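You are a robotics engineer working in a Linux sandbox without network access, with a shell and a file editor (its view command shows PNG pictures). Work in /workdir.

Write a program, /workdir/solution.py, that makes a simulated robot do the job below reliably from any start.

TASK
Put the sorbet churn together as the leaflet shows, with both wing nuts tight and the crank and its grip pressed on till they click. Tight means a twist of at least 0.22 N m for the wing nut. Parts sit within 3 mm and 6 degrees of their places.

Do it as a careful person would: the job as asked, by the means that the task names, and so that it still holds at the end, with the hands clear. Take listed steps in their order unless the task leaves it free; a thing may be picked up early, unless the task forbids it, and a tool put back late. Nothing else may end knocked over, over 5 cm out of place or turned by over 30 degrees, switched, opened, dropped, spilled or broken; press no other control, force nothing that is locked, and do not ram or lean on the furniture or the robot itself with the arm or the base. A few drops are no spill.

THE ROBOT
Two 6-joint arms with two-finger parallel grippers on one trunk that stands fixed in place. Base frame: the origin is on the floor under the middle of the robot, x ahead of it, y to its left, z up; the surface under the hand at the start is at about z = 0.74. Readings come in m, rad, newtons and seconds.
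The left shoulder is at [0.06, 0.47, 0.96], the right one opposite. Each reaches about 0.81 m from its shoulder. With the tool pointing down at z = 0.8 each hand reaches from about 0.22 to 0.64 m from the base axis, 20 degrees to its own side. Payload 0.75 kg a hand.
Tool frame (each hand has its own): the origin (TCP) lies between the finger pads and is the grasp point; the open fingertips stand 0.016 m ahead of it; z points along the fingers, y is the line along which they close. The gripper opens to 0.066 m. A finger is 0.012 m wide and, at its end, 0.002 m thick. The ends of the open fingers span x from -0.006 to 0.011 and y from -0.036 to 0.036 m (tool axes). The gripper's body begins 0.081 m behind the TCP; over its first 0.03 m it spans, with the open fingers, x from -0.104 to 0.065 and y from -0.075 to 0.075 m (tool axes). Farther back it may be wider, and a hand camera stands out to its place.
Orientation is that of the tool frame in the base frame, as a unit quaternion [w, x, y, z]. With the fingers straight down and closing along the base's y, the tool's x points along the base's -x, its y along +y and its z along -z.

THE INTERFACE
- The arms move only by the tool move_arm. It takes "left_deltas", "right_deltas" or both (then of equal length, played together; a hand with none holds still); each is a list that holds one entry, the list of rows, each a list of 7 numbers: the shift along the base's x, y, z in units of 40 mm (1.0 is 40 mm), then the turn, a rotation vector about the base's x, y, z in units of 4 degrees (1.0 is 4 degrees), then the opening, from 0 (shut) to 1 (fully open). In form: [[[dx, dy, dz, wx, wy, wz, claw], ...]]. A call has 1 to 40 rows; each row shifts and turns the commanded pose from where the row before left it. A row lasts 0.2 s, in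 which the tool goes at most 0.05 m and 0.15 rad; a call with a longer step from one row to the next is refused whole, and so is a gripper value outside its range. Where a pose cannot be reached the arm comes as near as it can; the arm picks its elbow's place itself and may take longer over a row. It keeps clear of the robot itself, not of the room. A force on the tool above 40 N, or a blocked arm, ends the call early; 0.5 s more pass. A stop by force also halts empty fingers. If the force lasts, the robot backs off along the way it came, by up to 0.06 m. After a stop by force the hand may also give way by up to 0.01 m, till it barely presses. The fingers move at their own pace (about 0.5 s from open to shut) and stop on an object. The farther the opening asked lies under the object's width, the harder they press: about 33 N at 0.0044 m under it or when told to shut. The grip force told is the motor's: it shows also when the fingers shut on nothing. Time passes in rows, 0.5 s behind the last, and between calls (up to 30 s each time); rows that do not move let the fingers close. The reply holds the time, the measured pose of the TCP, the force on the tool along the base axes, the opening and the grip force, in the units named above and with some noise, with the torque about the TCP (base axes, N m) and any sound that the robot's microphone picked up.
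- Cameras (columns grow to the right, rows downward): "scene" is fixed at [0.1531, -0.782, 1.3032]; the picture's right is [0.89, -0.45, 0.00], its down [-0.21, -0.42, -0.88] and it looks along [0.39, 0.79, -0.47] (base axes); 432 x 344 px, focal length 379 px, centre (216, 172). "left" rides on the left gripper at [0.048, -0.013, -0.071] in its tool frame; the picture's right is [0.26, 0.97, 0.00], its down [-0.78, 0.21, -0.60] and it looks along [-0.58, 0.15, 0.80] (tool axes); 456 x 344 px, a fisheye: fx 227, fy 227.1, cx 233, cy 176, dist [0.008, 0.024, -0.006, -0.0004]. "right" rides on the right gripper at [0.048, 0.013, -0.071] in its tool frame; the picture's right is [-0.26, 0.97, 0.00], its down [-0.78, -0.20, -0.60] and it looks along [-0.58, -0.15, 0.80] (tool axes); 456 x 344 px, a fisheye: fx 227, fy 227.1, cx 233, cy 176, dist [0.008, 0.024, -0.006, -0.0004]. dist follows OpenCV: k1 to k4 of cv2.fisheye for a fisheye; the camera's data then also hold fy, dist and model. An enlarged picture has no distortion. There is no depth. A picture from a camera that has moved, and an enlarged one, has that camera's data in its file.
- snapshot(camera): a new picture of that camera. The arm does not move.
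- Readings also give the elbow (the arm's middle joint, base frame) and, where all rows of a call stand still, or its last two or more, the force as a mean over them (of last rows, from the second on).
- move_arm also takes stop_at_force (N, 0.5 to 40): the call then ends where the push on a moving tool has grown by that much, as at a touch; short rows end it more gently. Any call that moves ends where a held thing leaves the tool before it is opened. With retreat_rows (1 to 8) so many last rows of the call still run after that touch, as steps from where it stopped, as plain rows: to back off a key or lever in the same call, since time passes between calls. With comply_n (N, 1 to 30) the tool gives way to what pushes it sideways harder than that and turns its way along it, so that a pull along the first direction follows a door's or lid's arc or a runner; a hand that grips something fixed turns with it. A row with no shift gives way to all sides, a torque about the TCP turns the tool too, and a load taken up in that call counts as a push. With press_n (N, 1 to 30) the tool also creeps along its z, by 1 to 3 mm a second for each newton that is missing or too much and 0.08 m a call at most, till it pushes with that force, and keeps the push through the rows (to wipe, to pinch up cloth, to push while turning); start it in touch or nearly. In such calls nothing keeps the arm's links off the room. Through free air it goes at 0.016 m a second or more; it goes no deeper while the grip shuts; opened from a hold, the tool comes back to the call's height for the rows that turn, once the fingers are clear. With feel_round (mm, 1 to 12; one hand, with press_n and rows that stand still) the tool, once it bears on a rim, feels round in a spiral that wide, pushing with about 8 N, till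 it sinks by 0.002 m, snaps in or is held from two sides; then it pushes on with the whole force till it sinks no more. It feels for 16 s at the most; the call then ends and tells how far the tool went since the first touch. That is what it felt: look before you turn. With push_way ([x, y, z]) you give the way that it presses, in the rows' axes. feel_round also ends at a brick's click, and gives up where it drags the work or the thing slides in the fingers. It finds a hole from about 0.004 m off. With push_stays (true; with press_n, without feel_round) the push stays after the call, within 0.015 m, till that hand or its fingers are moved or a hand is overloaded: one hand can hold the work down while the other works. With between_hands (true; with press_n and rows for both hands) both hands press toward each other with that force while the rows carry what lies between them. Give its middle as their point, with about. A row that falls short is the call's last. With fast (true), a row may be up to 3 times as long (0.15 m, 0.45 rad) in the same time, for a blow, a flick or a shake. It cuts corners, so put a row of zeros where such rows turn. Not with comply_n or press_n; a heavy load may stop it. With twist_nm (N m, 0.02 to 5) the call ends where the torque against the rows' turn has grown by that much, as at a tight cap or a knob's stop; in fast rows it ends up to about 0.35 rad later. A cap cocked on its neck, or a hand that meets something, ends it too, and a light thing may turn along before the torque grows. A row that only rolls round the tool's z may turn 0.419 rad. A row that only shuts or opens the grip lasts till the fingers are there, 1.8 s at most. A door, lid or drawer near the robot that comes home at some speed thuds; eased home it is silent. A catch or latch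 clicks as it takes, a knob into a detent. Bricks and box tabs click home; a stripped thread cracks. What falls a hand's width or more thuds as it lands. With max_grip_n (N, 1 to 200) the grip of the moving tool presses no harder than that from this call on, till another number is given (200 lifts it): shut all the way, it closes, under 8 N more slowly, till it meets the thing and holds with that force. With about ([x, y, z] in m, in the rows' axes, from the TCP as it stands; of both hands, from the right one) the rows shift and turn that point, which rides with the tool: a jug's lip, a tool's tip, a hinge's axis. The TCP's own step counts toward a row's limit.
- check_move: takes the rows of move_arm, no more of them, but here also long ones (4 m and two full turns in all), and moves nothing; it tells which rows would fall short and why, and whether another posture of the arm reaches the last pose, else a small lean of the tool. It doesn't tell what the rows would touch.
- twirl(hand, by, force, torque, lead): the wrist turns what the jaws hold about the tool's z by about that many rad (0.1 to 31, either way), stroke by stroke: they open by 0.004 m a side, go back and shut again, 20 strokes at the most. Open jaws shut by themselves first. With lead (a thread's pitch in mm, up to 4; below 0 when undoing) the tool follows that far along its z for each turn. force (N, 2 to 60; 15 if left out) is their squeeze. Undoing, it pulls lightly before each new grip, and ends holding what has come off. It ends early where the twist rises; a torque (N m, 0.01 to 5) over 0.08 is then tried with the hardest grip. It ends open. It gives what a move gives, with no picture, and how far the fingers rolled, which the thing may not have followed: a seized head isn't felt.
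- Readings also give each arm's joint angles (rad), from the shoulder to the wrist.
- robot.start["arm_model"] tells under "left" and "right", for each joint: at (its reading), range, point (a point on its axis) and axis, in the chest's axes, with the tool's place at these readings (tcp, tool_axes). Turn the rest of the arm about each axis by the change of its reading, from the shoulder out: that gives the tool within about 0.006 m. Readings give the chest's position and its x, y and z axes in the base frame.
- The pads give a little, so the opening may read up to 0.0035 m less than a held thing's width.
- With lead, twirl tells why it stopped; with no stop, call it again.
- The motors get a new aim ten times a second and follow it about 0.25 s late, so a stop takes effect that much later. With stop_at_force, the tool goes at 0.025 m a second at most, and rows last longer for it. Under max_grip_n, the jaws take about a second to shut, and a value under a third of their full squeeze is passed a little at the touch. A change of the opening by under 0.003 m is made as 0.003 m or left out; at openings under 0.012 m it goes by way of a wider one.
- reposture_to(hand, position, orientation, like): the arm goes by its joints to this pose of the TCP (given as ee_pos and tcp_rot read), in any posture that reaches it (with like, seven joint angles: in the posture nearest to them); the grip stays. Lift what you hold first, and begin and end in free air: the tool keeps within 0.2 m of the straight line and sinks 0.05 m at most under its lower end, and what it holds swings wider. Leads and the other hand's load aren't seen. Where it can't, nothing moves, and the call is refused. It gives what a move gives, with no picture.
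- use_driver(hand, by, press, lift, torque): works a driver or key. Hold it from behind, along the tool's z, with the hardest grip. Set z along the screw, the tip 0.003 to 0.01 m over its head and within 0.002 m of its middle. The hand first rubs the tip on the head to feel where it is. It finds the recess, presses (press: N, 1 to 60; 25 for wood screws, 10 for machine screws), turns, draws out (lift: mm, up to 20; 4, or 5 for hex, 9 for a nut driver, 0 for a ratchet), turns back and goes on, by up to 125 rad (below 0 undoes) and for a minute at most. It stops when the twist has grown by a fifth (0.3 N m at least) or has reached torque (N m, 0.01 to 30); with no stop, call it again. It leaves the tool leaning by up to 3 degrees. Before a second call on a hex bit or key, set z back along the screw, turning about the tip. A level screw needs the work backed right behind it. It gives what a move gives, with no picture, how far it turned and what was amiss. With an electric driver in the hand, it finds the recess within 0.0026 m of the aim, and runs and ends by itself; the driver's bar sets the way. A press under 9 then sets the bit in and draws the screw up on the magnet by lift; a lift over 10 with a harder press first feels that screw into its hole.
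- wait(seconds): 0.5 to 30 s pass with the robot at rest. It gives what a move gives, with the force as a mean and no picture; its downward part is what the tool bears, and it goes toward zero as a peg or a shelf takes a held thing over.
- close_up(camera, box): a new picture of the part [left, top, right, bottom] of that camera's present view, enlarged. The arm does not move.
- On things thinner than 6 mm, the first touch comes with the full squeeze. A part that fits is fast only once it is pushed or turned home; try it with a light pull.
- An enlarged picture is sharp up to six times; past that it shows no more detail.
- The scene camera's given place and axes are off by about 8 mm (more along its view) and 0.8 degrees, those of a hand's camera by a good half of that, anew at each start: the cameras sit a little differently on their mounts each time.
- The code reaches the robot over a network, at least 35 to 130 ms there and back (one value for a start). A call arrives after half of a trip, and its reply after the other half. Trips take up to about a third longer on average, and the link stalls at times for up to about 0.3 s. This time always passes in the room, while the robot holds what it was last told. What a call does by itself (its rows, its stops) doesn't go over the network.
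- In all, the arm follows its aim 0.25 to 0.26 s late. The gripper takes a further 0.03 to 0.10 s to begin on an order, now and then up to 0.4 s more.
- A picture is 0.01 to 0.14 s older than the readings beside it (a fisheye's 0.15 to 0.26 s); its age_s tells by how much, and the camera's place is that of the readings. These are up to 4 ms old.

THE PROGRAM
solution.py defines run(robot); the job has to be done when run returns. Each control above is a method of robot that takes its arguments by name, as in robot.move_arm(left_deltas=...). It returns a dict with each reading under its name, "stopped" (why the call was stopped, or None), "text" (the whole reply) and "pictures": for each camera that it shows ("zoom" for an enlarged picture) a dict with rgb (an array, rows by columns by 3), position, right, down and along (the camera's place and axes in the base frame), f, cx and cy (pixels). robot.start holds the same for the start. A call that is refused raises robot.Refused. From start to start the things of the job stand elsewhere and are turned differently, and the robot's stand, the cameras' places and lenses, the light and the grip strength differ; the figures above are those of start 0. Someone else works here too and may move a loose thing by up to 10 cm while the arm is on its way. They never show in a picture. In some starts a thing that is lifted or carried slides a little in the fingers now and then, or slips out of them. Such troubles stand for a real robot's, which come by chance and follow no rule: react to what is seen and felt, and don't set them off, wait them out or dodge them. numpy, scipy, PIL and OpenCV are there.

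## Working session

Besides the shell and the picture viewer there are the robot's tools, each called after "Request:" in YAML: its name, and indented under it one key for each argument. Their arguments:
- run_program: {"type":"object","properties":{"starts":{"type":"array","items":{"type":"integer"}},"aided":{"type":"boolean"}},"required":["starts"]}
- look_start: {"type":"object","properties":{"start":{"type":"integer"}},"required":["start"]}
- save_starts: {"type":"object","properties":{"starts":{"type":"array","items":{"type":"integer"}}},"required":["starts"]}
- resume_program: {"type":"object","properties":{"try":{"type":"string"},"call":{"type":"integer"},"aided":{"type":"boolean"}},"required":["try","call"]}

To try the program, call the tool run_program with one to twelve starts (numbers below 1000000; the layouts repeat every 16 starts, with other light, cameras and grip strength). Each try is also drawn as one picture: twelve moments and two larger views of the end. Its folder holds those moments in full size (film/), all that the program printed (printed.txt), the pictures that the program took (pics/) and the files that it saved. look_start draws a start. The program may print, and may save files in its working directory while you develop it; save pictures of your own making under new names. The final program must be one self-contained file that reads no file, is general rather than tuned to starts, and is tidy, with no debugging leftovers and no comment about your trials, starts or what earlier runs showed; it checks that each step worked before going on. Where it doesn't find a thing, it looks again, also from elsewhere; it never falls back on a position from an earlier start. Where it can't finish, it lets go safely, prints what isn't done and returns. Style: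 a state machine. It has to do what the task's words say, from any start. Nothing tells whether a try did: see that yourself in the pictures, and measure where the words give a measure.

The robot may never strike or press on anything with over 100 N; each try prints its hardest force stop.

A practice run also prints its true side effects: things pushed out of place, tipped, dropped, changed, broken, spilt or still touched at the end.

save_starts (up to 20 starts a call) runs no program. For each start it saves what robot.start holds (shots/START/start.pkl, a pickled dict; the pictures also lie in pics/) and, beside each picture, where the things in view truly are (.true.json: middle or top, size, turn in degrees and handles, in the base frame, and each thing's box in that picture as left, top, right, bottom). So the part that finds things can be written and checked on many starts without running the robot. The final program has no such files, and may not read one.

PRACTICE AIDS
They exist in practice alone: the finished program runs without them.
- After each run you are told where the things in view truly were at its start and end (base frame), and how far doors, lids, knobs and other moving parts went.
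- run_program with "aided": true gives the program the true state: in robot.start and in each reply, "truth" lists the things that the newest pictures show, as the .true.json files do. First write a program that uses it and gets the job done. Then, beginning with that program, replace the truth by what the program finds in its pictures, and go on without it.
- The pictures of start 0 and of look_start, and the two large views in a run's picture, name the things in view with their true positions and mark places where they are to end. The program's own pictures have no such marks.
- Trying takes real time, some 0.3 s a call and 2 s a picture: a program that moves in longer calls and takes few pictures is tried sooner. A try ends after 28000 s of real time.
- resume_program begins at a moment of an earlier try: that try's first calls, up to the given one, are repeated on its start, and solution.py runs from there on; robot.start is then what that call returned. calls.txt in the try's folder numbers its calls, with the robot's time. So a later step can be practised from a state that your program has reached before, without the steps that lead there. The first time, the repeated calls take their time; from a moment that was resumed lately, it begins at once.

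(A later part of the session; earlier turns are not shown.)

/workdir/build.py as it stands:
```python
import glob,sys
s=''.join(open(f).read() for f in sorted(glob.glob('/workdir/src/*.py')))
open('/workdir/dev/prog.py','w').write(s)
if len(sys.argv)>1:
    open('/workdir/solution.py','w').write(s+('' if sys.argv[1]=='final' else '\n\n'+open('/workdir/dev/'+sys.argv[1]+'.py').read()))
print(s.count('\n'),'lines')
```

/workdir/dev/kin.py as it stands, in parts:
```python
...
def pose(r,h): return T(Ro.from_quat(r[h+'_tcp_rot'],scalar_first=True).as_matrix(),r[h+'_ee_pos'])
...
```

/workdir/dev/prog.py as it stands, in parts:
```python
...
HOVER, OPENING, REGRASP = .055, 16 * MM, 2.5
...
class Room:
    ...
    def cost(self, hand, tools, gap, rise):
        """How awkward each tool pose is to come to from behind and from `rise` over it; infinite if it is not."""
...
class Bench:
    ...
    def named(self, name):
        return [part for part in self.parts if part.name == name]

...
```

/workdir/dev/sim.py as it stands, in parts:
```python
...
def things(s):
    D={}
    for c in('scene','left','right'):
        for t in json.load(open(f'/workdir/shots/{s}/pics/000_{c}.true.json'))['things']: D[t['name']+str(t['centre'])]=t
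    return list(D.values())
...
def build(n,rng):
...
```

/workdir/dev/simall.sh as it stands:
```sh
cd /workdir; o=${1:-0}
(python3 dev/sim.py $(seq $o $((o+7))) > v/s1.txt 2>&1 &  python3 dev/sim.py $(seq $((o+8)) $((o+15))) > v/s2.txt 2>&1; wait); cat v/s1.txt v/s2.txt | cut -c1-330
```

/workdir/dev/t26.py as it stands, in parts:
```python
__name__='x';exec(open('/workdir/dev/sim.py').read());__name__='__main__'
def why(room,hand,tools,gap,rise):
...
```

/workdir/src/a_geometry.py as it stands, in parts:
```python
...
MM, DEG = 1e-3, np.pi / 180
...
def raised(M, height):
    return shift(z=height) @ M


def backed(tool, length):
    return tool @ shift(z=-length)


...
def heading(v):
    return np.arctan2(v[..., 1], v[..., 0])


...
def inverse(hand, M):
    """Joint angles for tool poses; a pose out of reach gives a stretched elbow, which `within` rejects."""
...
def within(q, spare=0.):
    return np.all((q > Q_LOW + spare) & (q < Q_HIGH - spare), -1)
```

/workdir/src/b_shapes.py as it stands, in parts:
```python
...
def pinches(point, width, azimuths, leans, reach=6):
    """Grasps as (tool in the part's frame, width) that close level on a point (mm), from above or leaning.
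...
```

```bash
cd /workdir && cat src/i_job.py dev/e2.py dev/hook.py dev/sim.py dev/lg.sh dev/ed.py
```

```text
# --------------------------------------------------------------------------------------------------------- job

ORDER = ('can', 'pack', 'dasher', 'lid', 'bridge', 'bush', 'nut', 'crank', 'grip')
FASTENING = {'nut': 'screw', 'crank': 'click', 'grip': 'click'}
PATIENCE = 8


class Job:
    """The state machine. Each state is a method that returns the name of the next one."""

    def __init__(self, robot):
        self.churn, self.state, self.move = Churn(robot), 'survey', None
        self.trouble, self.mishaps, self.fast = None, collections.Counter(), set()

    @property
    def arm(self):
        return self.churn.arms[self.move.hand]

    @property
    def part(self):
        return self.move and self.move.part

    def step(self):
        try:
            self.state = getattr(self, self.state)()
        except (Trouble, ValueError) as trouble:
            print(f'{self.state}: {trouble}')
            self.trouble = trouble
            self.mishaps[self.part] += 1
            self.state = 'recover' if self.mishaps[self.part] < PATIENCE else 'finish'

    def survey(self):
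        self.churn.survey(self.churn.calibrate())
        return 'choose'

    def choose(self):
        """Picks the next step of the leaflet."""
        churn = self.churn
        churn.search()
        if not any(part.fitted for part in churn.parts) and not churn.tub_is_handy():
            return 'draw_tub'
        churn.reserved = np.zeros((0, 3))
        for name in ORDER:
            parts = [part for part in churn.named(name) if not part.fitted]
            for part in parts:
                if part in self.fast or name not in FASTENING and churn.sits(part):
                    part.fitted = True
                    return 'choose'
                if name in FASTENING and churn.is_started(part) and (name == 'nut' or self.mishaps[part] % 3 < 2):
                    self.move = Move(0, part, 'right', None, None, part.pose, True)
                    return 'screw' if name == 'nut' else 'push_home'
            if parts:
                return self.begin([churn.plan(part) for part in parts])
        return 'finish'

    def begin(self, moves):
        self.move = min(moves, key=lambda move: move.cost)
        if self.move.cost == np.inf:
            raise Trouble(f'no hand can move the {self.part.name}')
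        return 'pick'

    def draw_tub(self):
        """Draws the tub nearer, or first clears its way."""
        plan = self.churn.plan_draw()
        self.churn.reserve(*plan[1:])
        parts = self.churn.in_the_way()
        if parts:
            wide = [part for part in parts if part.name in ('can', 'lid')]
            moves = [self.churn.plan(part, early=True) for part in wide]
            if all(move.cost == np.inf for move in moves):
                moves += [self.churn.plan(part, early=True) for part in parts if part not in wide]
            return self.begin(moves)
        self.churn.draw(*plan)
        return 'choose'

    def pick(self):
        arm = self.churn.use(self.move.hand, self.part.middle)
        self.churn.pick(arm, self.part, self.move.grasp, self.move.width, self.churn.lift(self.part))
        return 'insert' if self.move.is_goal else 'set_down'

    def set_down(self):
        self.churn.set_down(self.churn.use(self.move.hand, self.move.pose[:3, 3]), self.move.pose)
        return 'choose'

    def insert(self):
        self.churn.insert(self.arm, self.churn.choose_seat(self.arm))
        return FASTENING.get(self.part.name, 'let_go')

    def screw(self):
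        if self.arm.load:
            self.churn.start_nut(self.arm)
        self.churn.screw(self.arm, self.part)
        self.fast.add(self.part)
        self.churn.back_out(self.arm)
        return 'check'

    def click(self):
        if self.churn.click(self.arm):
            self.fast.add(self.part)
            if self.part.name == 'crank':
                self.churn.square_crank(self.arm)
        return 'let_go'

    def push_home(self):
        if not self.churn.push_home(self.part):
            raise Trouble(f'the {self.part.name} does not click')
        self.fast.add(self.part)
        return 'check'

    def let_go(self):
        self.churn.release(self.arm)
        self.arm.grip(OPEN)
        return 'check'

    def check(self):
        churn, part = self.churn, self.part
        churn.check(part, [part.pose] + [churn.nearest_seat(part, part.pose)] * (part not in self.fast))
        if not churn.sits(part):
            raise Trouble(f'the {part.name} is beside its place')
        return 'choose'

    def recover(self):
        """Frees the hands, and finds out where things are."""
        churn = self.churn
        for arm in churn.arms.values():
            if arm.load and arm.load.part is churn.tub:
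                self.trouble = Lost(arm.unload())
                arm.relax()
            elif arm.load and arm.load.part in self.fast:
                arm.unload()
            elif arm.load and not arm.load.fills(arm.gap):
                self.trouble = Lost(arm.unload())
            churn.back_out(arm)
        if isinstance(self.trouble, Lost) and self.trouble.part not in self.fast:
            churn.find_again(self.trouble.part)
        if churn.bare is None:
            return 'survey'
        if not (self.move and self.arm.load):
            return 'choose'
        churn.feel(self.arm)
        return 'insert' if self.move.is_goal and self.mishaps[self.part] % 3 else 'put_back'

    def put_back(self):
        self.churn.put_back(self.churn.use(self.move.hand))
        return 'choose'

    def finish(self):
        """Sets down what a hand still holds, takes the hands clear and tells what is not done."""
        churn = self.churn
        for arm in sorted(churn.arms.values(), key=lambda arm: not arm.load):
            for action in (churn.back_out, churn.put_back, churn.park):
                try:
                    if arm.load or action != churn.put_back:
                        action(arm)
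                except (Trouble, ValueError) as trouble:
                    print(f'finish: {trouble}')
        undone = [part.name for name in ORDER for part in churn.named(name) if not part.fitted]
        print('Not fitted: ' + ', '.join(undone) if undone else 'The churn is put together.')


def run(robot):
    job = Job(robot)
    while job.state:
        job.step()
exec(open('/workdir/dev/hook.py').read())
def run(robot):
    robot,job=begin(robot)
    job=job or Job(robot)
    cfg=dict(globals());exec(open('/workdir/dev/cfg.py').read(),cfg)
    b=job.churn
    try:
        cfg.get('prep',lambda job:0)(job)
        while job.state:
            m=job.move
            checkpoint(job,job.state+(f' {m.part.name} {m.hand} cost{m.cost:.1f} lean{slant(-(m.part.pose@m.grasp)[:3,2])/DEG:.0f}/{slant(-(m.pose@m.grasp)[:3,2])/DEG:.0f} {m.part.pose[:2,3]/MM}->{m.pose[:2,3]/MM}' if job.state=='pick' else ''))
            if cfg['stop'](job): break
            job.step()
    except Exception as e:
        import traceback;L(traceback.format_exc());print('CRASH',job.state,repr(e),[(f.name,f.lineno) for f in traceback.extract_tb(e.__traceback__)][-3:])
    if 'after' in cfg:
        try: cfg['after'](job,robot)
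        except Exception as e:
            import traceback;L(traceback.format_exc());print('CRASH after',repr(e))
    if b.bare is not None: showmap(b)
# ---- development harness
import pickle as _pk, os as _os, sys as _sys, time as _time
np.set_printoptions(precision=1, suppress=True, linewidth=200)
class Tap:
    def __init__(s, rb):
        s.rb=rb; s.n=0; s.start=rb.start; s.Refused=rb.Refused; s.truth=rb.start.get('truth'); s.log=open('log.txt','a',buffering=1); s.r=rb.start
    def __getattr__(s, name):
        def call(**kw):
            s.n+=1
            r=getattr(s.rb,name)(**kw)
            if r.get('truth'): s.truth=r['truth']
            if 'clock' in r and 'left_ee_pos' in r:
                s.r=r
                extra=[l for l in r['text'].split('\n') if l and not l.startswith(('left_','right_','chest','clock','left joint','right joint'))]
                h=kw.get('hand') or ('left' if 'left_deltas' in kw else 'right')
                o={k:v for k,v in kw.items() if 'deltas' not in k}
                if name!='wait' or extra:
                    rows=np.array(kw.get(h+'_deltas',[[[0]*7]])[0])
                    L(f"#{s.n} t{r['clock']:.0f} {name[:4]} {h[0]} {o or ''} n{len(rows)} d{rows[:,:3].sum(0)*40} p{np.array(r[h+'_ee_pos'])*1e3} F{r[h+'_wrist_force']} T{r[h+'_wrist_torque'][2]} q{r[h+'_joint angles'][-1]:.2f} gap{r[h+'_finger_gap']*1e3:.1f} {[e[:260] for e in extra] or ''}")
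            return r
        return call
def L(*a): print(*a,file=_tap.log)
def fmt(v): return np.r_[v[:3]/MM,v[3:]/DEG]
_fit0=Fit.__init__;_nfit=[0]
def _fit(s,shape,guess,cov,pictures,others=(),*a,**k):
    _fit0(s,shape,guess,cov,pictures,others,*a,**k)
    name=[n for n,v in SHAPES.items() if v is shape];name=name[0] if name else 'whole';_nfit[0]+=1
    L(f"  fit{_nfit[0]} #{_tap.n} {name} q{s.quality:.2f} n{s.count} d{fmt(offset(guess,s.pose))} sd{fmt(np.sqrt(np.diag(s.covariance)))} at{s.pose[:3,3]/MM} y{heading(s.pose[:,0])/DEG:.1f}")
    ims=[]
    for p in pictures[:2]:
        im=p.rgb.copy()
        for u in p.outline(shape,s.pose,others)[1]: cv2.circle(im,(int(u[0]*16),int(u[1]*16)),10,(255,0,255),-1,cv2.LINE_AA,4)
        ims.append(cv2.copyMakeBorder(im,0,max(0,456-im.shape[0]),0,0,0)[:456])
    if ims: cv2.imwrite(f'fits/{_nfit[0]:03d}_{name}.jpg',np.hstack(ims)[...,::-1])
    if DUMP and name not in('tub','whole'):
        _pk.dump((name,guess,cov,s.pose,[(p.rgb,p.f,p.lens,p.centre,p.pose,[m for _,m in p.fingers],p.slack) for p in pictures],[([n for n,v in SHAPES.items() if v is a][0],b) for a,b in others],a,k),open(f'fits/{_nfit[0]:03d}.pkl','wb'))
Fit.__init__=_fit;DUMP=1
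class _P(_pk.Pickler):
    def persistent_id(s,o):
        if o is _tap: return 'robot'
        if isinstance(o,Kind): return 'K'+o.name
        if isinstance(o,Shape): return 'S'+([n for n,v in SHAPES.items() if v is o]+['finger'])[0]
        if isinstance(o,type) and o.__module__==__name__: return 'C'+o.__name__
class _U(_pk.Unpickler):
    def persistent_load(s,k): return _tap if k=='robot' else KINDS[k[1:]] if k[0]=='K' else SHAPES.get(k[1:],FINGER) if k[0]=='S' else globals()[k[1:]]
def checkpoint(job,tag):
    _P(open(f'ck/{_tap.n}.pkl','wb'),2).dump(job);L(f'== {tag} #{_tap.n} cpu{_time.process_time():.0f}')
def begin(robot):
    global _tap
    for d in('fits','ck'): _os.makedirs(d,exist_ok=True)
    _tap=Tap(robot)
    if robot.start['clock']>0:
        t,n=open('/workdir/resume.txt').read().split();_tap.n=int(n)
        return _tap,_U(open(f'/workdir/runs/{t}/ck/{n}.pkl','rb')).load()
    return _tap,None
TN={'churn tub':'tub','churn can':'can','cold pack':'pack','dasher':'dasher','can lid':'lid','churn bridge':'bridge','brass bush':'bush','wing nut':'nut','crank':'crank','crank grip':'grip'}
def truths(name=None): return [(TN[t['name']],t['centre'],t['yaw'],t['tilt']) for t in _tap.truth or [] if t['name'] in TN and name in(None,TN[t['name']])]
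def showmap(b,name='map.png'):
    r=b.room();im=np.dstack([np.clip((r.heights-TABLE)*900,0,255)]*3).astype(np.uint8);im[b.bare&(r.heights<TABLE+.001)]=(0,90,0)
    cv2.imwrite(name,im[60:290,60:420][::-1,::-1])

_line0=Arm.line
def _line(s,pose,*a,**k):
    q0=s.q;l0=s.lead.copy();r=_line0(s,pose,*a,**k)
    L(f"     miss{fmt(s.miss(pose))} want{(inverse(s.hand,pose)-q0)[:3]/DEG} got{(s.q-q0)[:3]/DEG} lead{l0[:3]/DEG}>{s.lead[:3]/DEG}");return r
Arm.line=_line
_l0=Lost.__init__
Lost.__init__=lambda s,p,*a: Trouble.__init__(s,p) if isinstance(p,str) else _l0(s,p,*a)

_chk=Churn.check
def _check(s,part,g):
    _chk(s,part,g);t=sorted(truths(part.name),key=lambda t:norm(t[1]-part.middle))[:1]
    L(f"  CHECK {part.name} miss{fmt(s.miss(part))} mid{part.middle/MM} tub{s.tub.pose[:2,3]/MM} y{heading(s.tub.pose[:,0])/DEG:.1f} truth{t}{truths('tub')}")
Churn.check=_check
_st=Job.step
def _step(s):
    t,st=s.trouble,s.state;_st(s)
    if s.trouble is not t:
        L('  TROUBLE',st,s.trouble)
        if not isinstance(s.trouble,Trouble):
            import traceback;L(''.join(traceback.format_exception(s.trouble)))
Job.step=_step
# planning-only simulation on the 16 layouts
exec(open('/workdir/dev/off.py').read())
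import json,time,traceback
TN={'churn tub':'tub','churn can':'can','cold pack':'pack','dasher':'dasher','can lid':'lid','churn bridge':'bridge','brass bush':'bush','wing nut':'nut','crank':'crank','crank grip':'grip'}
def things(s):
    D={}
    for c in('scene','left','right'):
        for t in json.load(open(f'/workdir/shots/{s}/pics/000_{c}.true.json'))['things']: D[t['name']+str(t['centre'])]=t
    return list(D.values())
class Rb:
    def __init__(s,n): s.start=pickle.load(open(f'/workdir/shots/{n}/start.pkl','rb'))
def play(s,aims,**o): s.aim=aims[-1];s.read=aims[-1] if not s.load or s.load.part.name!='tub' else aims[-1]; s.gap=s.claw*OPEN if s.claw else s.want;s.force=np.zeros(3);return {'stopped':None,'text':''}
Arm.play=play
Arm.follow=lambda s,path,speed,**o: s.play(s.reading(path[-1:]))
Arm.is_free=lambda s:None
Arm.spin=lambda s,a:None
_take=Handler.take
def take(s,arm,part,grasp,width): arm.want=width;_take(s,arm,part,grasp,width)
Handler.take=take
Handler.sight=lambda *a,**k:None
Handler.feel=lambda *a,**k:None
Churn.gauge_load=lambda *a,**k:None
def draw_(s,hand,grasp,poses):
    arm=s.use(hand);s.take(arm,s.tub,grasp,.011);arm.play(poses[-1:]@grasp);s.release(arm);s.tub.put(poses[-1]);s.aim(arm,s.tub.middle,.3,np.array([-.4,-.4*SIDE[hand],1]));LOG.append(f'draw{hand[0]}{len(poses)}e{inverse(hand,poses@grasp)[:,2].min():.2f}')
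Handler.draw=draw_
def build(n,rng):
    job=Job(Rb(n));b=job.churn
    for t in things(n):
        nm=TN.get(t['name'])
        if not nm: continue
        K=KINDS[nm];y=t['yaw']*DEG;rest=K.usual[0]
        if nm=='crank': rest=K.usual[rng.integers(1,3)] if t['tilt']>45 else K.usual[0]
        if nm=='pack': y-=np.pi/2
        if nm=='dasher': y+=-np.pi/2-heading(rest[:,2])
        if nm in('grip','crank'): y=rng.uniform(0,7)
        P=turn('z',y)@rest;m=move(P,K.shape.middle);P=shift(t['centre'][0]-m[0],t['centre'][1]-m[1],TABLE)@P
        [p for p in b.named(nm) if p.pose is None][0].put(P)
    fp=np.concatenate([p.skin for p in b.standing()]);b.front=fp[:,0].min()-.02;x,y=np.moveaxis(Room.PLACES,-1,0)
    far=max(fp[fp[:,1]<-.03,0].max()+.02,b.front+.42)
    un=np.uint8(((abs(x-b.front-.2)<.115)&(abs(y-min(-.555,fp[:,1].min()-.125))<.1))|((x>far)&(abs(y+.2)<.24))|(x>b.front+.56)|(y<-.72))
    b.ground=b.with_robot(TABLE-.002+un*np.minimum(.02+1.6*cv2.distanceTransform(un,cv2.DIST_L2,3)*Room.STEP,.27))
    b.bare=(un==0)&(x>b.front)&(y<fp[:,1].max()+.02)
    for p in b.missing(): p.fitted=True;p.put(shift(5,5,0))
    b.parts=[p for p in b.parts if not p.fitted]
    job.state='choose';return job
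def SQ(c,P): return min((frame(turn('z',heading(c.tub.pose[:,0])+a)[:3,:3],P[:3,3]) for a in both(np.pi/2)),key=lambda M:norm(move(M,(PIN,0,0))-SHOULDER['right']))
def let_go(s):
    arm=s.churn.arms[s.move.hand];s.churn.release(arm);s.move.part.put(s.move.pose);s.move.part.fitted=True;s.move.part.name=='crank' and s.move.part.put(SQ(s.churn,s.move.part.pose));return 'choose'
def ins(s):
    arm=s.churn.arms[s.move.hand];c=s.churn;s.move=s.move._replace(pose=c.choose_seat(arm));c.watch(c.other(arm));c.travel(arm,inverse(arm.hand,raised(s.move.pose@inv(arm.load.pose),SEATS[s.move.part.name].entry*MM+CLEAR)));arm.line(s.move.pose@inv(arm.load.pose));return let_go(s)
Job.insert=ins
if __name__=='__main__':
  for n in ([int(a) for a in sys.argv[1:]] or range(16)):
    job=build(n%16,np.random.default_rng(n));LOG=[];t=time.process_time()
    try:
        for _ in range(150):
            if job.state=='finish': break
            if job.state=='pick':
                m=job.move;LOG.append(f"{m.part.name[:2]}{m.hand[0].upper()}{slant(-(m.part.pose@m.grasp)[:3,2])/DEG:.0f}{'>' if m.is_goal else '_'}{slant(-(m.pose@m.grasp)[:3,2])/DEG:.0f}")
            job.state=getattr(job,job.state)()
    except Exception as e:
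        LOG.append('!!'+job.state+' '+repr(e))
        if not isinstance(e,Trouble): traceback.print_exc()
    print(n,f'{time.process_time()-t:.0f}s',' '.join(LOG),flush=True)
# lg.sh run from-pattern [to]  : log without calls (with 'to': with calls)
f=$(ls -d /workdir/runs/$1* | head -1)/log.txt
if [ -z "$3" ]; then sed -n "/$2/,\$p" $f | grep -v '^#\|== choose\|== draw_tub\|^ *miss'; else sed -n "/$2/,/$3/p" $f; fi | sed 's/ want.*//; s/ sd\[[^]]*\]//; s/  */ /g; s/\[ /[/g; s/ \]/]/g; s/ cpu[0-9]*//; s/ move / /; s/-0\. /0 /g; s/\. / /g; s/\.\]/]/g; s/, / /g' | awk '/^ miss/{printf "%s",$0;next}{printf "\n%s",$0}END{print ""}' | cut -c1-${W:-190}
def sub(f,a,b,n=1):
    f=f if '/' in f else [x for x in __import__('glob').glob('/workdir/src/*.py') if x.split('/')[-1][0]==f][0]
    s=open(f).read(); assert a in s,(f,a); open(f,'w').write(s.replace(a,b,n))
def between(f,a,b,new):
    f=[x for x in __import__('glob').glob('/workdir/src/*.py') if x.split('/')[-1][0]==f][0]
    s=open(f).read(); i=s.index(a); j=s.index(b,i+1) if b else len(s); open(f,'w').write(s[:i]+new+s[j:])
```

```bash
cd /workdir && python3 build.py e2 && cat dev/off.py && time sh dev/simall.sh
```

```text
2162 lines
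# offline: load checkpoints
import pickle,sys,os
exec(open('/workdir/dev/prog.py').read())
np.set_printoptions(precision=1, suppress=True, linewidth=200)
def fmt(v): return np.r_[v[:3]/MM,v[3:]/DEG]
class _U(pickle.Unpickler):
    def persistent_load(s,k): return None if k=='robot' else KINDS[k[1:]] if k[0]=='K' else SHAPES.get(k[1:],FINGER) if k[0]=='S' else globals()[k[1:]]
def ck(t,n): return _U(open(f'/workdir/runs/{t}/ck/{n}.pkl','rb')).load()
def top(chart):
    tot=0;w=1e-3
    for p,uv,we in chart.views(0): tot=tot+remap(p.rgb,uv)*we[...,None];w=w+we
    return (tot/w[...,None]).astype(np.uint8)
def dump(t,n):
    name,guess,cov,pose,ps,others,a,k=pickle.load(open(f'/workdir/runs/{t}/fits/{n:03d}.pkl','rb'))
    pics=[]
    for rgb,f,lens,centre,P,fing,*rest in ps:
        p=Picture(dict(rgb=rgb,f=f,dist=lens,cx=centre[0]+.5,cy=centre[1]+.5),1);p.pose=P
        p.fingers=[(BODY if i==4 else FINGER,m) for i,m in enumerate(fing)]
        if rest: p.slack=rest[0]
        pics.append(p)
    return name,guess,cov,pose,pics,[(SHAPES[n],m) for n,m in others]
def draw(pic,items,scale=1,others=()):
    im=cv2.resize(pic.rgb,None,fx=scale,fy=scale,interpolation=cv2.INTER_CUBIC)
    for i,(s,M) in enumerate(items):
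        for u in (pic.outline(s,M,[a for j,a in enumerate(items) if j!=i]+list(others),3000)[1]+.5)*scale-.5: cv2.circle(im,(int(u[0]*16),int(u[1]*16)),10,(255,0,255),-1,cv2.LINE_AA,4)
    return im
def sheet(ims,cols=3,f='/workdir/v/a.png'):
    h,w=max(i.shape[0] for i in ims),max(i.shape[1] for i in ims)
    ims=[cv2.copyMakeBorder(i,0,h-i.shape[0],0,w-i.shape[1],0) for i in ims];ims+=[ims[0]*0]*(-len(ims)%cols)
    cv2.imwrite(f,np.vstack([np.hstack(ims[i:i+cols]) for i in range(0,len(ims),cols)])[...,::-1])
_l0=Lost.__init__
Lost.__init__=lambda s,p,*a: Trouble.__init__(s,p) if isinstance(p,str) else _l0(s,p,*a)
0 27s caR0_0 liR20_20 paR0_0 paR20_20 drawl40e0.76 caR0>0 paR10>10 paR10>10 paL40>40 paR40>40 daL1>90 liR20>20 brL40>40 buR10>10 nuR0>0 nuR20_20 nuR0>0 crR0_0 crR40_50 crR10>10 grR2_2 grR47>40
1 12s caR0_0 liR35_35 paR0_0 paR20_20 paL0_0 drawl34e0.72 drawr40e1.46 caR0>0 paR10>10 paR10>10 paR30>30 !!insert Trouble('the right arm has no clear way')
2 35s caR0_0 paR0_0 paR0_0 paR10_10 drawl40e1.13 caR0>0 paR0>0 paR0>0 paR20>20 paL20>20 daL1>90 liR10>10 brL30>30 buR0>0 nuR0>0 nuR0_0 nuR0>0 crR30_60 crR5>5 grR3_3 grR42>45
3 23s caR0_0 paR0_0 drawr40e1.22 caR0>0 paR0>0 paR0>0 paR20>20 paL30>30 daL1>90 liR5>5 brL30>30 buR20>20 nuR0>0 nuR0>0 crR0_0 crR45_45 crR0>0 grR35_10 grR47>40
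4 21s caR0_0 liR0_0 nuR0_0 paR20_20 drawl40e1.06 caR0>0 paR0>0 paR0>0 paR20>20 paL0_0 paR20>20 daL1>90 liR0>0 brL30>30 buR0>0 nuR0>0 nuR0>0 crR0>0 grR10_10 grR42>45
5 11s caR10_10 paR10_10 paL0_0 drawl40e0.79 caR10>10 paR10>10 paR10>10 paR30>30 paR40>40 daL1>90 liR35>35 brL35>35 buR10>10 nuR0>0 !!choose Trouble('no hand can move the nut')
6 12s caR0_0 liR5_5 paR0_0 paR0_0 drawr40e1.26 caR0>0 paR0>0 paR0>0 paR20>20 paR30>30 daL1>90 liR5>5 brL30>30 buR5>5 nuR0>0 nuR0>0 crR0>0 grR47>40
7 16s paR0_0 paR10_10 drawr40e1.20 caR0>0 paR0>0 paR0>0 paR20>20 paR20>20 daL1>90 liR0>0 brL30>30 buR0>0 nuR0>0 nuR0>0 crR45_45 crR0>0 grR42>45
8 15s caR0_0 paR0_0 paL0_0 drawr40e1.18 caR0>0 paR0>0 paR0>0 paR20>20 paL30>30 daL1>90 liR5>5 brL30>30 buR5>5 nuR0>0 nuR0>0 crR0>0 grR47>40
9 30s caR0_0 liR5_5 paR10_10 paL0_0 drawl36e0.78 caR0>0 paR0>0 paR0>0 paR20>20 paL20>20 daL1>90 liR5>5 brL25>25 buR0>0 nuR0>0 nuR0>0 crR0_0 crR45_45 crR0>0 grR42>45
10 14s caR0_0 paR0_0 paR10_10 drawr16e0.86 drawr40e1.21 caR0>0 paR0>0 paR0>0 paR20>20 paR20>20 daL1>90 liR15>15 brL30>30 buR0>0 nuR0>0 nuR20_20 nuR0>0 crR0>0 grR37>50
11 17s paR0_0 paR0_0 drawr40e1.23 caR0>0 paR0>0 paR0>0 paR20>20 paR20>20 daL1>90 liR10>10 brL30>30 buR10>10 nuR0>0 nuR0>0 crR0>0 grR6_6 grR47>40
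12 23s caR0_0 liR0_0 paR0_0 nuR0_0 drawr40e1.11 caR0>0 paR0>0 paR0>0 paR20>20 paL0_0 paR20>20 daL1>90 liR0>0 brL30>30 buR5>5 nuR0>0 nuR0>0 crR5_5 crR45_45 crR0>0 grR47>40
13 27s caR0_0 paR0_0 paR20_20 paL0_0 drawl35e0.76 drawr40e1.63 caR0>0 paR0>0 paR0>0 paR20>20 paL0_0 paR20>20 daL1>90 liR30>30 brL40>40 buR15>15 nuR0>0 nuR0>0 crR15>15 grR52>35
14 27s caR0_0 paR0_0 paR0_0 drawr40e1.22 caR0>0 paR0>0 paR0>0 paR20>20 paR20>20 daL5>95 liR0>0 brL30>30 buR10>10 nuR0>0 nuR0>0 crR5_5 crR45_45 crR0>0 grR37>50
15 23s caR0_0 drawr40e1.25 caR0>0 paR0>0 paR0>0 paR20>20 paR40>40 daL5>95 liR0>0 brL30>30 buR0>0 nuR0>0 nuR0>0 crR0_0 crR45_45 crR0>0 grR15_15 grR42>45
real	2m59.583s
user	5m30.721s
sys	0m6.020s
```

```bash
cd /workdir && cat src/c_vision.py
```

```text
# ---------------------------------------------------------------------------------------------------- pictures

TABLE_TINT = np.array([.88, 1.02, 1.1])


def remap(image, uv):
    return cv2.remap(image, uv.astype(np.float32), None, cv2.INTER_LINEAR, borderMode=cv2.BORDER_REPLICATE)


def camera_pose(data):
    return frame(Rotation.from_matrix(np.transpose([data['right'], data['down'], data['along']])).as_matrix(), data['position'])


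def white_balance(data):
    """The gains that give the table, which fills most of the view ahead, its usual tint."""
    picture = Picture(data, 1)
    picture.pose = camera_pose(data)
    uv = picture.project(np.array(list(itertools.product(np.arange(.36, .7, .01), np.arange(-.42, .42, .01), [TABLE]))))
    colours = remap(picture.rgb, uv[picture.inside(uv)][None])[0].astype(float)
    colours = colours[(colours.max(1) > 70) & (colours.max(1) < 250)]
    tints, tint = colours / colours.mean(1, keepdims=True), TABLE_TINT
    for spread in (.3, .1, .1, .1):
        tint = np.median(np.r_[[tint], tints[norm(tints - tint) < spread]], 0)
    return TABLE_TINT / tint


class Picture:
    """One picture of a hand camera: its pose, that pose's covariance (slack) and the fingers in its view."""

    def __init__(self, data, gain):
        self.rgb = np.clip(data['rgb'] * gain, 0, 255).astype(np.uint8)
        self.f, self.lens = data['f'], data.get('dist')
        self.centre = np.array([data['cx'], data['cy']]) - .5
        self.size = np.array(self.rgb.shape[1::-1])
        self.smooth = cv2.GaussianBlur(np.sqrt(self.rgb.astype(np.float32) * 255 + 400), (0, 0), .8)
        h, s, v = np.moveaxis(cv2.cvtColor(cv2.GaussianBlur(self.rgb, (0, 0), .7), cv2.COLOR_RGB2HSV), 2, 0)
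        self.colours = np.array([(h > 94) & (h < 116) & (s > 100) & (v > 40), (h > 50) & (h < 90) & (s > 75) & (v > 20),
                                 ((h < 6) | (h > 170)) & (s > 90) & (v > 40), (h > 19) & (h < 40) & (s > 40) & (v > 50),
                                 (h > 5) & (h < 21) & (s > 60) & (v > 25), (s < 50) & (v > 130), s < 90, v < 85])
        self.pose, self.fingers, self.slack = np.eye(4), [], 1e-12 * np.eye(6)

    @property
    def eye(self):
        return self.pose[:3, 3]

    def anchor(self, pose, fit):
        """Corrects the camera's pose by the fit of a thing that is known to stand at pose."""
        change = pose @ inv(fit.pose)
        self.pose, self.fingers = change @ self.pose, [(shape, change @ finger) for shape, finger in self.fingers]
        self.slack = carried(fit.covariance, self.eye - pose[:3, 3])

    def project(self, points):
        c = (points - self.eye) @ self.pose[:3, :3]
        if self.lens is None:
            return self.centre + self.f * c[..., :2] / np.maximum(c[..., 2:], 1e-4)
        angle = slant(c)
        angle = angle * np.polyval(np.r_[self.lens[::-1], 1], np.minimum(angle ** 2, 3))
        return self.centre + self.f * unit(c[..., :2]) * angle[..., None]

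    def inside(self, uv, margin=3):
        shown = np.all((uv > margin) & (uv < self.size - 1 - margin), -1)
        return shown if self.lens is None else shown & (norm(uv - self.centre) < 1.03 * self.f)

    def shows(self, points, others=()):
        """Which points lie in the picture, hidden neither by the fingers nor by other things."""
        shown = self.inside(self.project(points))
        for things, grow in ((self.fingers, 1.2 * MM), (others, .3 * MM)):
            for shape, pose in things:
                shown[shown] = ~shape.hides(pose, self.eye, points[shown], grow)
        return shown

    def outline(self, shape, pose, others=(), most=500):
        """The shape's visible edge points: places, pixels, normals in the picture, colours and edge numbers."""
        eye = move(inv(pose), self.eye)
        own, direction, colour, edge = shape.edges(eye)
        points = move(pose, own)
        uv = self.project(points)
        along = (self.project(points + 1e-4 * direction @ pose[:3, :3].T) - uv) * 1e4
        k = np.flatnonzero(self.inside(uv) & (norm(along) * norm(points - self.eye) > .2 * self.f))
        cell = (uv[k] // 4).astype(int)
        k = np.sort(k[np.unique((edge[k] * 1000 + cell[:, 0]) * 1000 + cell[:, 1], return_index=True)[1]])
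        k = k[shape.strike(eye, own[k])[0] == 1]
        k = k[::1 + len(k) // most]
        k = k[self.shows(points[k], others)]
        return points[k], uv[k], unit(along[k])[:, ::-1] * (1, -1), colour[k], edge[k]

    def peaks(self, uv, normal, colour, reach):
        """Offsets and strengths of the picture's best edges along each normal, next to the right colour."""
        steps = np.arange(-reach - 3, reach + 4)
        line = uv[:, None] + steps[:, None] * normal[:, None]
        sides = [remap(self.smooth, line + k * normal[:, None, ::-1] * (1, -1)) for k in (-1.5, 0, 1.5)]
        mean = sum(sides) / 3
        rise = norm(mean[:, 3:-1] - mean[:, 1:-3]) / 2
        before, here, after = rise[:, :-2], rise[:, 1:-1], rise[:, 2:]
        across = norm(sides[2] - sides[0])[:, 3:-3] / 3
        clean = np.maximum(here - 1.5 * across - .7, 0) * ((here > before) & (here >= after))
        at = np.clip(line.round().astype(int), 0, self.size - 1)
        match = self.colours[colour[:, None], at[..., 1], at[..., 0]]
        strength = clean / (clean + 5) * (.1 + .9 * (match[:, :-6] | match[:, 3:-3] | match[:, 6:]))
        where = steps[3:-3] + np.clip(.5 * (before - after) / np.minimum(before - 2 * here + after, -1e-6), -1, 1)
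        best = np.argsort(-strength, 1)[:, :6]
        return np.take_along_axis(where, best, 1), np.take_along_axis(strength, best, 1)


def carried(covariance, way):
    """The covariance of a pose, told at a point that lies `way` from where it was told."""
    A = np.eye(6)
    A[:3, 3:] = np.cross(np.eye(3), way).T
    return A @ covariance @ A.T


def doubt(pose, spread, about=None):
    """The covariance of a pose that may be off by spread (three mm, three degrees) in the axes of a frame."""
    about = frame(p=pose[:3, 3]) if about is None else about
    A = np.kron(np.eye(2), about[:3, :3]) * np.multiply(spread, [MM] * 3 + [DEG] * 3)
    return carried(A @ A.T, pose[:3, 3] - about[:3, 3])


class Fit:
    """A shape's pose drawn onto the edges of pictures, from a guess with a covariance and from coarse to fine.

    Each picture may see the shape a little apart from that pose, as far as its slack allows.
    """

    def __init__(self, shape, guess, covariance, pictures, others=(), coarse=3 * MM, fine=.25 * MM):
        self.pose, self.quality, self.count = guess, 0., 0
        prior = np.linalg.inv(block_diag(covariance, *[carried(p.slack, guess[:3, 3] - p.eye) for p in pictures]))
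        apart, information = np.zeros((len(pictures), 6)), 0
        shares = np.c_[np.ones(len(pictures)), np.eye(len(pictures))]
        for blur in np.geomspace(coarse, fine, 2 + int(np.log2(coarse / fine))):
            rows = [(np.kron(shares[k], J), *rest) for k, picture in enumerate(pictures)
                    for J, *rest in self.rows(picture, shape, nudged(self.pose, apart[k]), others, blur)]
            if not rows:
                self.quality = 0.
                break
            J, where, strength, sigma, noise = (np.concatenate(column) for column in zip(*rows))
            step, back = np.zeros(len(prior)), prior @ np.r_[offset(self.pose, guess), -apart.ravel()]
            for _ in range(5):
                near = strength * np.exp(-.5 * ((where - (J @ step)[:, None]) / sigma[:, None]) ** 2)
                total = near.sum(1) + 1e-12
                trust = total / (total + .3)
                weighted = J.T * trust / noise
                information = weighted @ J
                step = np.linalg.solve(information + prior, weighted @ ((near * where).sum(1) / total) + back)
            self.pose, self.quality, self.count = nudged(self.pose, step[:6]), trust.mean(), len(trust)
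            apart += step[6:].reshape(-1, 6)
        self.covariance = np.linalg.inv(information + prior)[:6, :6]

    @staticmethod
    def rows(picture, shape, pose, others, blur):
        points, uv, normal, colour, edge = picture.outline(shape, pose, others)
        if len(points) < 8:
            return []
        scale = picture.f / norm(points - picture.eye)
        sigma = np.clip(blur * scale, .9, 30)
        slope = np.array([((picture.project(points + 1e-5 * e) - uv) * normal).sum(1) * 1e5 for e in np.eye(3)]).T
        noise = sigma ** 2 + np.minimum(np.bincount(edge)[edge], 30) * ((.12 * MM * scale) ** 2 + .02)
        return [(np.c_[slope, np.cross(points - pose[:3, 3], slope)],
                 *picture.peaks(uv, normal, colour, int(2.5 * np.median(sigma)) + 2), sigma, noise)]


# ------------------------------------------------------------------------------------------------------ search

class Chart:
    """Pictures laid out as top views of a piece of the table at any height, to slide templates over."""
    STEP, LEVEL, COARSE = 2 * MM, 6 * MM, 4

    def __init__(self, pictures, low, high):
        self.pictures, self.layers, self.looks = pictures, {}, {}
        self.low = np.array(low, float)
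        self.cells = np.ceil((high - self.low) / self.STEP / self.COARSE).astype(int) * self.COARSE
        axes = [self.low[k] + self.STEP * (np.arange(0, self.cells[k], self.COARSE) + (self.COARSE - 1) / 2) for k in range(2)]
        self.grid = np.stack(np.meshgrid(*axes, [TABLE], indexing='ij'), -1).reshape(len(axes[0]), -1, 3)

    def views(self, level):
        """Each picture with the pixels of the cells at a level, and how much it counts there."""
        points = self.grid + UP * level * self.LEVEL
        if level not in self.looks:
            self.looks[level] = [p.shows(points.reshape(-1, 3)).reshape(points.shape[:2]) for p in self.pictures]
        for picture, shown in zip(self.pictures, self.looks[level]):
            if shown.any():
                steep = np.maximum(unit(picture.eye - points)[..., 2], 0) ** 2
                weight = cv2.erode(np.float32(shown * steep), np.ones((2, 2)))
                yield picture, *(cv2.resize(np.float32(a), self.cells[::-1]) for a in (picture.project(points), weight))

    def layer(self, level, channel):
        """The pictures' mean at a level: of a colour, or of the edges (channels -1, -2: their doubled angle)."""
        if (level, channel) not in self.layers:
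            channels = (channel,) if channel >= 0 else (-1, -2)
            total, weights = np.zeros((len(channels), *self.cells), np.float32), np.full(self.cells, .05, np.float32)
            for picture, uv, weight in self.views(level):
                if channel >= 0:
                    total += weight * remap(np.float32(picture.colours[channel]), uv)
                else:
                    view = cv2.GaussianBlur(remap(picture.smooth, uv), (0, 0), .6)
                    gx, gy = (cv2.Sobel(view, -1, k, 1 - k) / 8 for k in range(2))
                    xx, yy, xy = (cv2.transform(a * b, np.ones((1, 3))) for a, b in ((gx, gx), (gy, gy), (gx, gy)))
                    total += np.array([xx - yy, 2 * xy]) * weight / (xx + yy + 40)
                weights += weight
            for c, values in zip(channels, total / weights):
                self.layers[level, c] = values
        return self.layers[level, channel]

    def template(self, shape, rest):
        """Points of a resting shape that show from above: level edges with their normals, and colours."""
        eye = move(inv(rest), UP * 9)
        own, direction, _, _ = shape.edges(eye)
        points, direction = move(rest, own), direction @ rest[:3, :3].T
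        k = np.flatnonzero((shape.strike(eye, own)[0] == 1) & (abs(direction[:, 2]) < .5))
        k = k[np.argsort(-points[k, 2].round(3), kind='stable')]
        angle = heading(direction) + np.pi / 2
        cells = np.c_[points[k, :2] // (1.2 * self.STEP), np.round(2 * angle[k] / np.pi) % 2]
        k = np.sort(k[np.unique(cells, axis=0, return_index=True)[1]])
        k = k[::1 + len(k) // 90]
        tops, colours = shape.from_above(rest, shape.radius / 14)
        bright = np.flatnonzero(colours < COLOURS.index('metal'))
        bright = bright[::1 + len(bright) // 40]
        return points[k], angle[k], tops[bright], colours[bright]

    def match(self, cells, yaw, edges, normals, tops, colours):
        """How well a template, turned by yaw, fits at each of the cells (flat indices)."""
        def under(points):
            steps = (move(turn('z', yaw), points) / (self.STEP, self.STEP, self.LEVEL)).round().astype(int)
            return [(level, cells + (i * self.cells[1] + j)) for i, j, level in steps]

        score = sum(np.float32(w) * self.layer(level, channel).take(at, mode='clip')
                    for (level, at), a in zip(under(edges), 2 * (normals + yaw))
                    for channel, w in ((-1, np.cos(a)), (-2, np.sin(a)))) / len(edges)
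        if len(tops):
            shares = (self.layer(level, c).take(at, mode='clip') for (level, at), c in zip(under(tops), colours))
            score = (score + .2) * (.2 + .8 * sum(shares) / len(tops))
        return score

    def places(self):
        return self.low + self.STEP * np.moveaxis(np.indices(self.cells), 0, -1)

    def find(self, shape, rest, yaws, count, allowed=True):
        """The best places of a resting shape, as (score, pose)."""
        template = self.template(shape, rest)
        sparse = [column[::1 + len(column) // n] for column, n in zip(template, (14, 14, 8, 8))]
        lattice = np.flatnonzero((np.indices(self.cells) % 2 == 0).all(0) & allowed)
        around = (np.arange(-1, 2)[:, None] * self.cells[1] + np.arange(-1, 2)).ravel()
        best, turned, found = np.full(self.cells, -9, np.float32), np.zeros(self.cells, np.float32), []
        for yaw in yaws if len(lattice) else ():
            likely = lattice[np.argsort(-self.match(lattice, yaw, *sparse))[:600]]
            cells = np.unique(likely[:, None] + around).clip(0, best.size - 1)
            score = self.match(cells, yaw, *template)
            better = score > best.flat[cells]
            best.flat[cells[better]], turned.flat[cells[better]] = score[better], yaw
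        while len(found) < count and best.max() > 0:
            cell = np.unravel_index(best.argmax(), best.shape)
            found.append((best[cell], shift(*self.low + self.STEP * np.array(cell), TABLE) @ turn('z', turned[cell]) @ rest))
            cv2.circle(best, (int(cell[1]), int(cell[0])), int(min(.6 * shape.radius, .025) / self.STEP), -9, -1)
        return found

    def front(self, nearest):
        """Where the table begins: the last long straight edge before the nearest thing that stands on it."""
        x, y = np.moveaxis(self.places(), -1, 0)
        strength = self.layer(0, -1)[:, abs(y[0]) < .45].mean(1) * (x[:, 0] < nearest) * (x[:, 0] > nearest - .09)
        edges = x[strength > max(.15, .7 * strength.max()), 0]
        return edges.max() if len(edges) else nearest

    def bare(self):
        """The cells where the pictures show the table itself."""
        votes = np.zeros(self.cells, np.float32)
        for picture, uv, weight in self.views(0):
            colour = cv2.blur(remap(picture.rgb, uv), (3, 3)).astype(np.float32)
            bright = colour.mean(2) + 1
            tint = colour / bright[..., None] - TABLE_TINT
            like = (norm(tint) < .11) & (tint[..., 1] - tint[..., 0] > -.065) & (bright > 60)
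            votes += weight * np.where(like, 1, -.25)
        return cv2.medianBlur(np.uint8(votes > .05), 7) > 0


# ------------------------------------------------------------------------------------------------- calibration

class Calibration:
    """How an arm's joints and its camera's mount differ from what the robot tells."""
    SPREAD = np.r_[np.array([1, 1, 1.2, 2.5, 2.5, 2.5]) * DEG, [3 * MM] * 3, [.5 * DEG] * 3]

    def __init__(self, hand, told_mount):
        self.hand, self.told_mount = hand, told_mount
        self.set(np.zeros(12))

    def set(self, errors):
        self.errors, self.mount = errors, nudged(self.told_mount, errors[6:])

    def true(self, read):
        """The true pose of the tool for a pose that is read."""
        return forward(self.hand, inverse(self.hand, read) + self.errors[:6])


def calibrate(sightings, tub):
    """Sets the arms' errors from each one's views of the tub: (read pose, tub in the camera's frame, whitening)."""
    stacked = {arm: [np.array(column) for column in zip(*views)] for arm, views in sightings.items() if views}

    def apply(x):
        for k, arm in enumerate(stacked):
            arm.set(x[3 + 12 * k:15 + 12 * k] * Calibration.SPREAD)
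        return nudged(tub, np.array([x[0], x[1], 0, 0, 0, 10 * x[2]]) * MM)

    def misfit(x):
        pose = apply(x)
        return np.concatenate([(whiten @ offset(seen, inv(arm.true(read) @ arm.mount) @ pose)[..., None]).ravel()
                               for arm, (read, seen, whiten) in stacked.items()] + [x[3:]])

    start = np.concatenate([np.zeros(3)] + [arm.errors / Calibration.SPREAD for arm in stacked])
    return apply(least_squares(misfit, start, loss='soft_l1', f_scale=2, max_nfev=12).x)
```

```bash
cd /workdir && cat > dev/t50.py <<'E'
import sys;sys.argv=['x']
src=open('/workdir/dev/sim.py').read().replace("if __name__=='__main__':","if 0:")
exec(src)
for t in things(5): print(t['name'],t['centre'],t['yaw'])
job=build(5,np.random.default_rng(5));b=job.churn
nut=max(b.named('nut'),key=lambda p:p.pose[0,3]);print(nut.pose[:3,3],heading(nut.pose[:,0])/DEG)
room=b.room(nut)
for az in range(0,180,10):
    row=[]
    for lean in (-70,-60,-50,-45,-40,40,45,50,60,70):
        g,w=pinches((0,0,10),20,(az,),(lean,),10)[0];t=(nut.pose@g)[None]
        q=inverse('right',t);row.append(f"{room.cost('right',t,.036,HOVER)[0]:5.1f}{'*' if within(q,.03)[0] else ' '}")
    print(az,*row)
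E
python3 dev/t50.py
```

```text
churn tub [0.613, 0.04, 0.839] -70.0
churn can [0.41, -0.144, 0.804] 168.0
cold pack [0.57, -0.29, 0.814] 180.0
cold pack [0.394, -0.026, 0.814] -89.0
cold pack [0.43, -0.27, 0.814] 0.0
cold pack [0.442, 0.118, 0.814] -92.0
dasher [0.614, 0.376, 0.747] -107.0
can lid [0.688, -0.192, 0.755] -59.0
churn bridge [0.526, 0.233, 0.749] 179.0
brass bush [0.582, -0.436, 0.751] -101.0
wing nut [0.771, -0.319, 0.751] -172.0
wing nut [0.503, -0.437, 0.751] -111.0
crank [0.569, -0.358, 0.758] -96.0
crank grip [0.395, -0.379, 0.753] 169.0
[ 0.8 -0.3  0.7] -172.0
0   inf    inf    inf    inf    inf    inf    inf    inf    inf    inf 
10   inf    inf    inf    inf    inf    inf    inf    inf    inf    inf 
20   inf    inf    inf    inf    inf    inf    inf    inf    inf    inf 
30   inf    inf    inf    inf    inf    inf    inf    inf    inf    inf 
40   inf    inf    inf    inf    inf    inf    inf    inf    inf    inf 
50   inf    inf    inf    inf    inf    inf    inf    inf    inf    inf 
60   inf    inf    inf    inf    inf    inf    inf    inf    inf    inf 
70   inf    inf    inf    inf    inf    inf    inf    inf    inf    inf 
80   inf    inf    inf    inf    inf    inf    inf    inf    inf    inf 
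90   inf    inf    inf    inf    inf    inf    inf    inf    inf    inf 
100   inf    inf    inf    inf    inf    inf    inf    inf    inf    inf 
110   inf    inf    inf    inf    inf    inf    inf    inf    inf    inf 
120   inf    inf    inf    inf    inf    inf    inf    inf    inf    inf 
130   inf    inf    inf    inf    inf    inf    inf    inf    inf    inf 
140   inf    inf    inf    inf    inf    inf    inf    inf    inf    inf 
150   inf    inf    inf    inf    inf    inf    inf    inf    inf    inf 
160   inf    inf    inf    inf    inf    inf    inf    inf    inf    inf 
170   inf    inf    inf    inf    inf    inf    inf    inf    inf    inf 
```

View /workdir/shots/5/pics/000_scene.png

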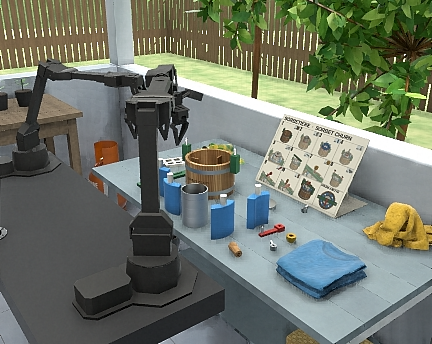

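```bash
cd /workdir && cat >> dev/t50.py <<'E'
np.set_printoptions(precision=2)
for lean in (-70,-60,-50,-40,40,50,60,70):
    g,w=pinches((0,0,10),20,(0,),(lean,),10)[0];t=(nut.pose@g);print(lean,inverse('right',t),inverse('right',raised(t,HOVER)),inverse('right',backed(t,HOVER)))
print(Rb(5).start['arm_model']['right'])
E
python3 dev/t50.py | tail -10
```

```text
170   inf    inf    inf    inf    inf    inf    inf    inf    inf    inf 
-70 [ 0.24  1.19  1.08 -2.88  0.36 -0.21] [ 0.24  1.05  1.16 -2.84  0.31 -0.26] [ 0.25  1.01  1.43 -2.94  0.53 -0.14]
-60 [ 0.23  1.16  1.01 -2.34  0.11 -0.75] [ 0.23  1.03  1.08 -1.71  0.08 -1.39] [ 0.24  0.95  1.37 -2.76  0.24 -0.32]
-50 [ 0.23  1.17  0.87 -0.3   0.24 -2.8 ] [ 0.23  1.05  0.92 -0.23  0.31 -2.87] [ 0.24  0.94  1.23 -0.64  0.12 -2.45]
-40 [ 0.23  1.27  0.58 -0.1   0.6  -3.  ] [ 0.23  1.16  0.62 -0.09  0.67 -3.01] [ 0.23  0.99  1.   -0.13  0.46 -2.95]
40 [ 0.2   1.43  0.2   0.05  2.21 -3.07] [ 0.2   1.37  0.2   0.05  2.27 -3.06] [ 0.2   1.38  0.2   0.05  2.26 -3.07]
50 [ 0.2   1.46  0.2   0.06  2.36 -3.06] [ 0.2   1.4   0.2   0.07  2.42 -3.06] [ 0.19  1.42  0.2   0.06  2.4  -3.06]
60 [ 0.2   1.49  0.2   0.08  2.5  -3.05] [ 0.2   1.43  0.2   0.09  2.56 -3.04] [ 0.19  1.46  0.2   0.08  2.53 -3.05]
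70 [ 0.19  1.52  0.2   0.11  2.64 -3.03] [ 0.19  1.46  0.2   0.12  2.7  -3.01] [ 0.19  1.5   0.2   0.11  2.67 -3.03]
{'at': [0.87197, 0.07767, 0.0, 1.41616, 0.0, 1.66138, 0.8676], 'range': [[-3.05433, 3.05433], [-1.81514, 1.22173], [0.0, 0.0], [0.03491, 3.10669], [-3.05433, 3.05433], [-1.8326, 2.19911], [-3.05433, 3.05433]], 'point': [[0.06, -0.47, -0.048], [0.06, -0.47, 0.0], [0.06, -0.47, 0.0], [0.1132, -0.4067, 0.2945], [0.2415, -0.2541, 0.3098], [0.3056, -0.1777, 0.3175], [0.3047, -0.1788, 0.2128]], 'axis': [[0.0, 0.0, 1.0], [-0.7656, 0.6433, 0.0], [0.0, 0.0, 0.0], [-0.7656, 0.6433, 0.0], [0.6414, 0.7633, 0.0769], [-0.7656, 0.6433, 0.0], [-0.0088, -0.0104, -0.9999]], 'slides': [False, False, False, False, False, False, False], 'tcp': [0.3039, -0.1798, 0.1178], 'tool_axes': [[-1.0, -0.0035, 0.008], [-0.0036, 0.9999, -0.0104], [-0.008, -0.0104, -0.9999]]}
```

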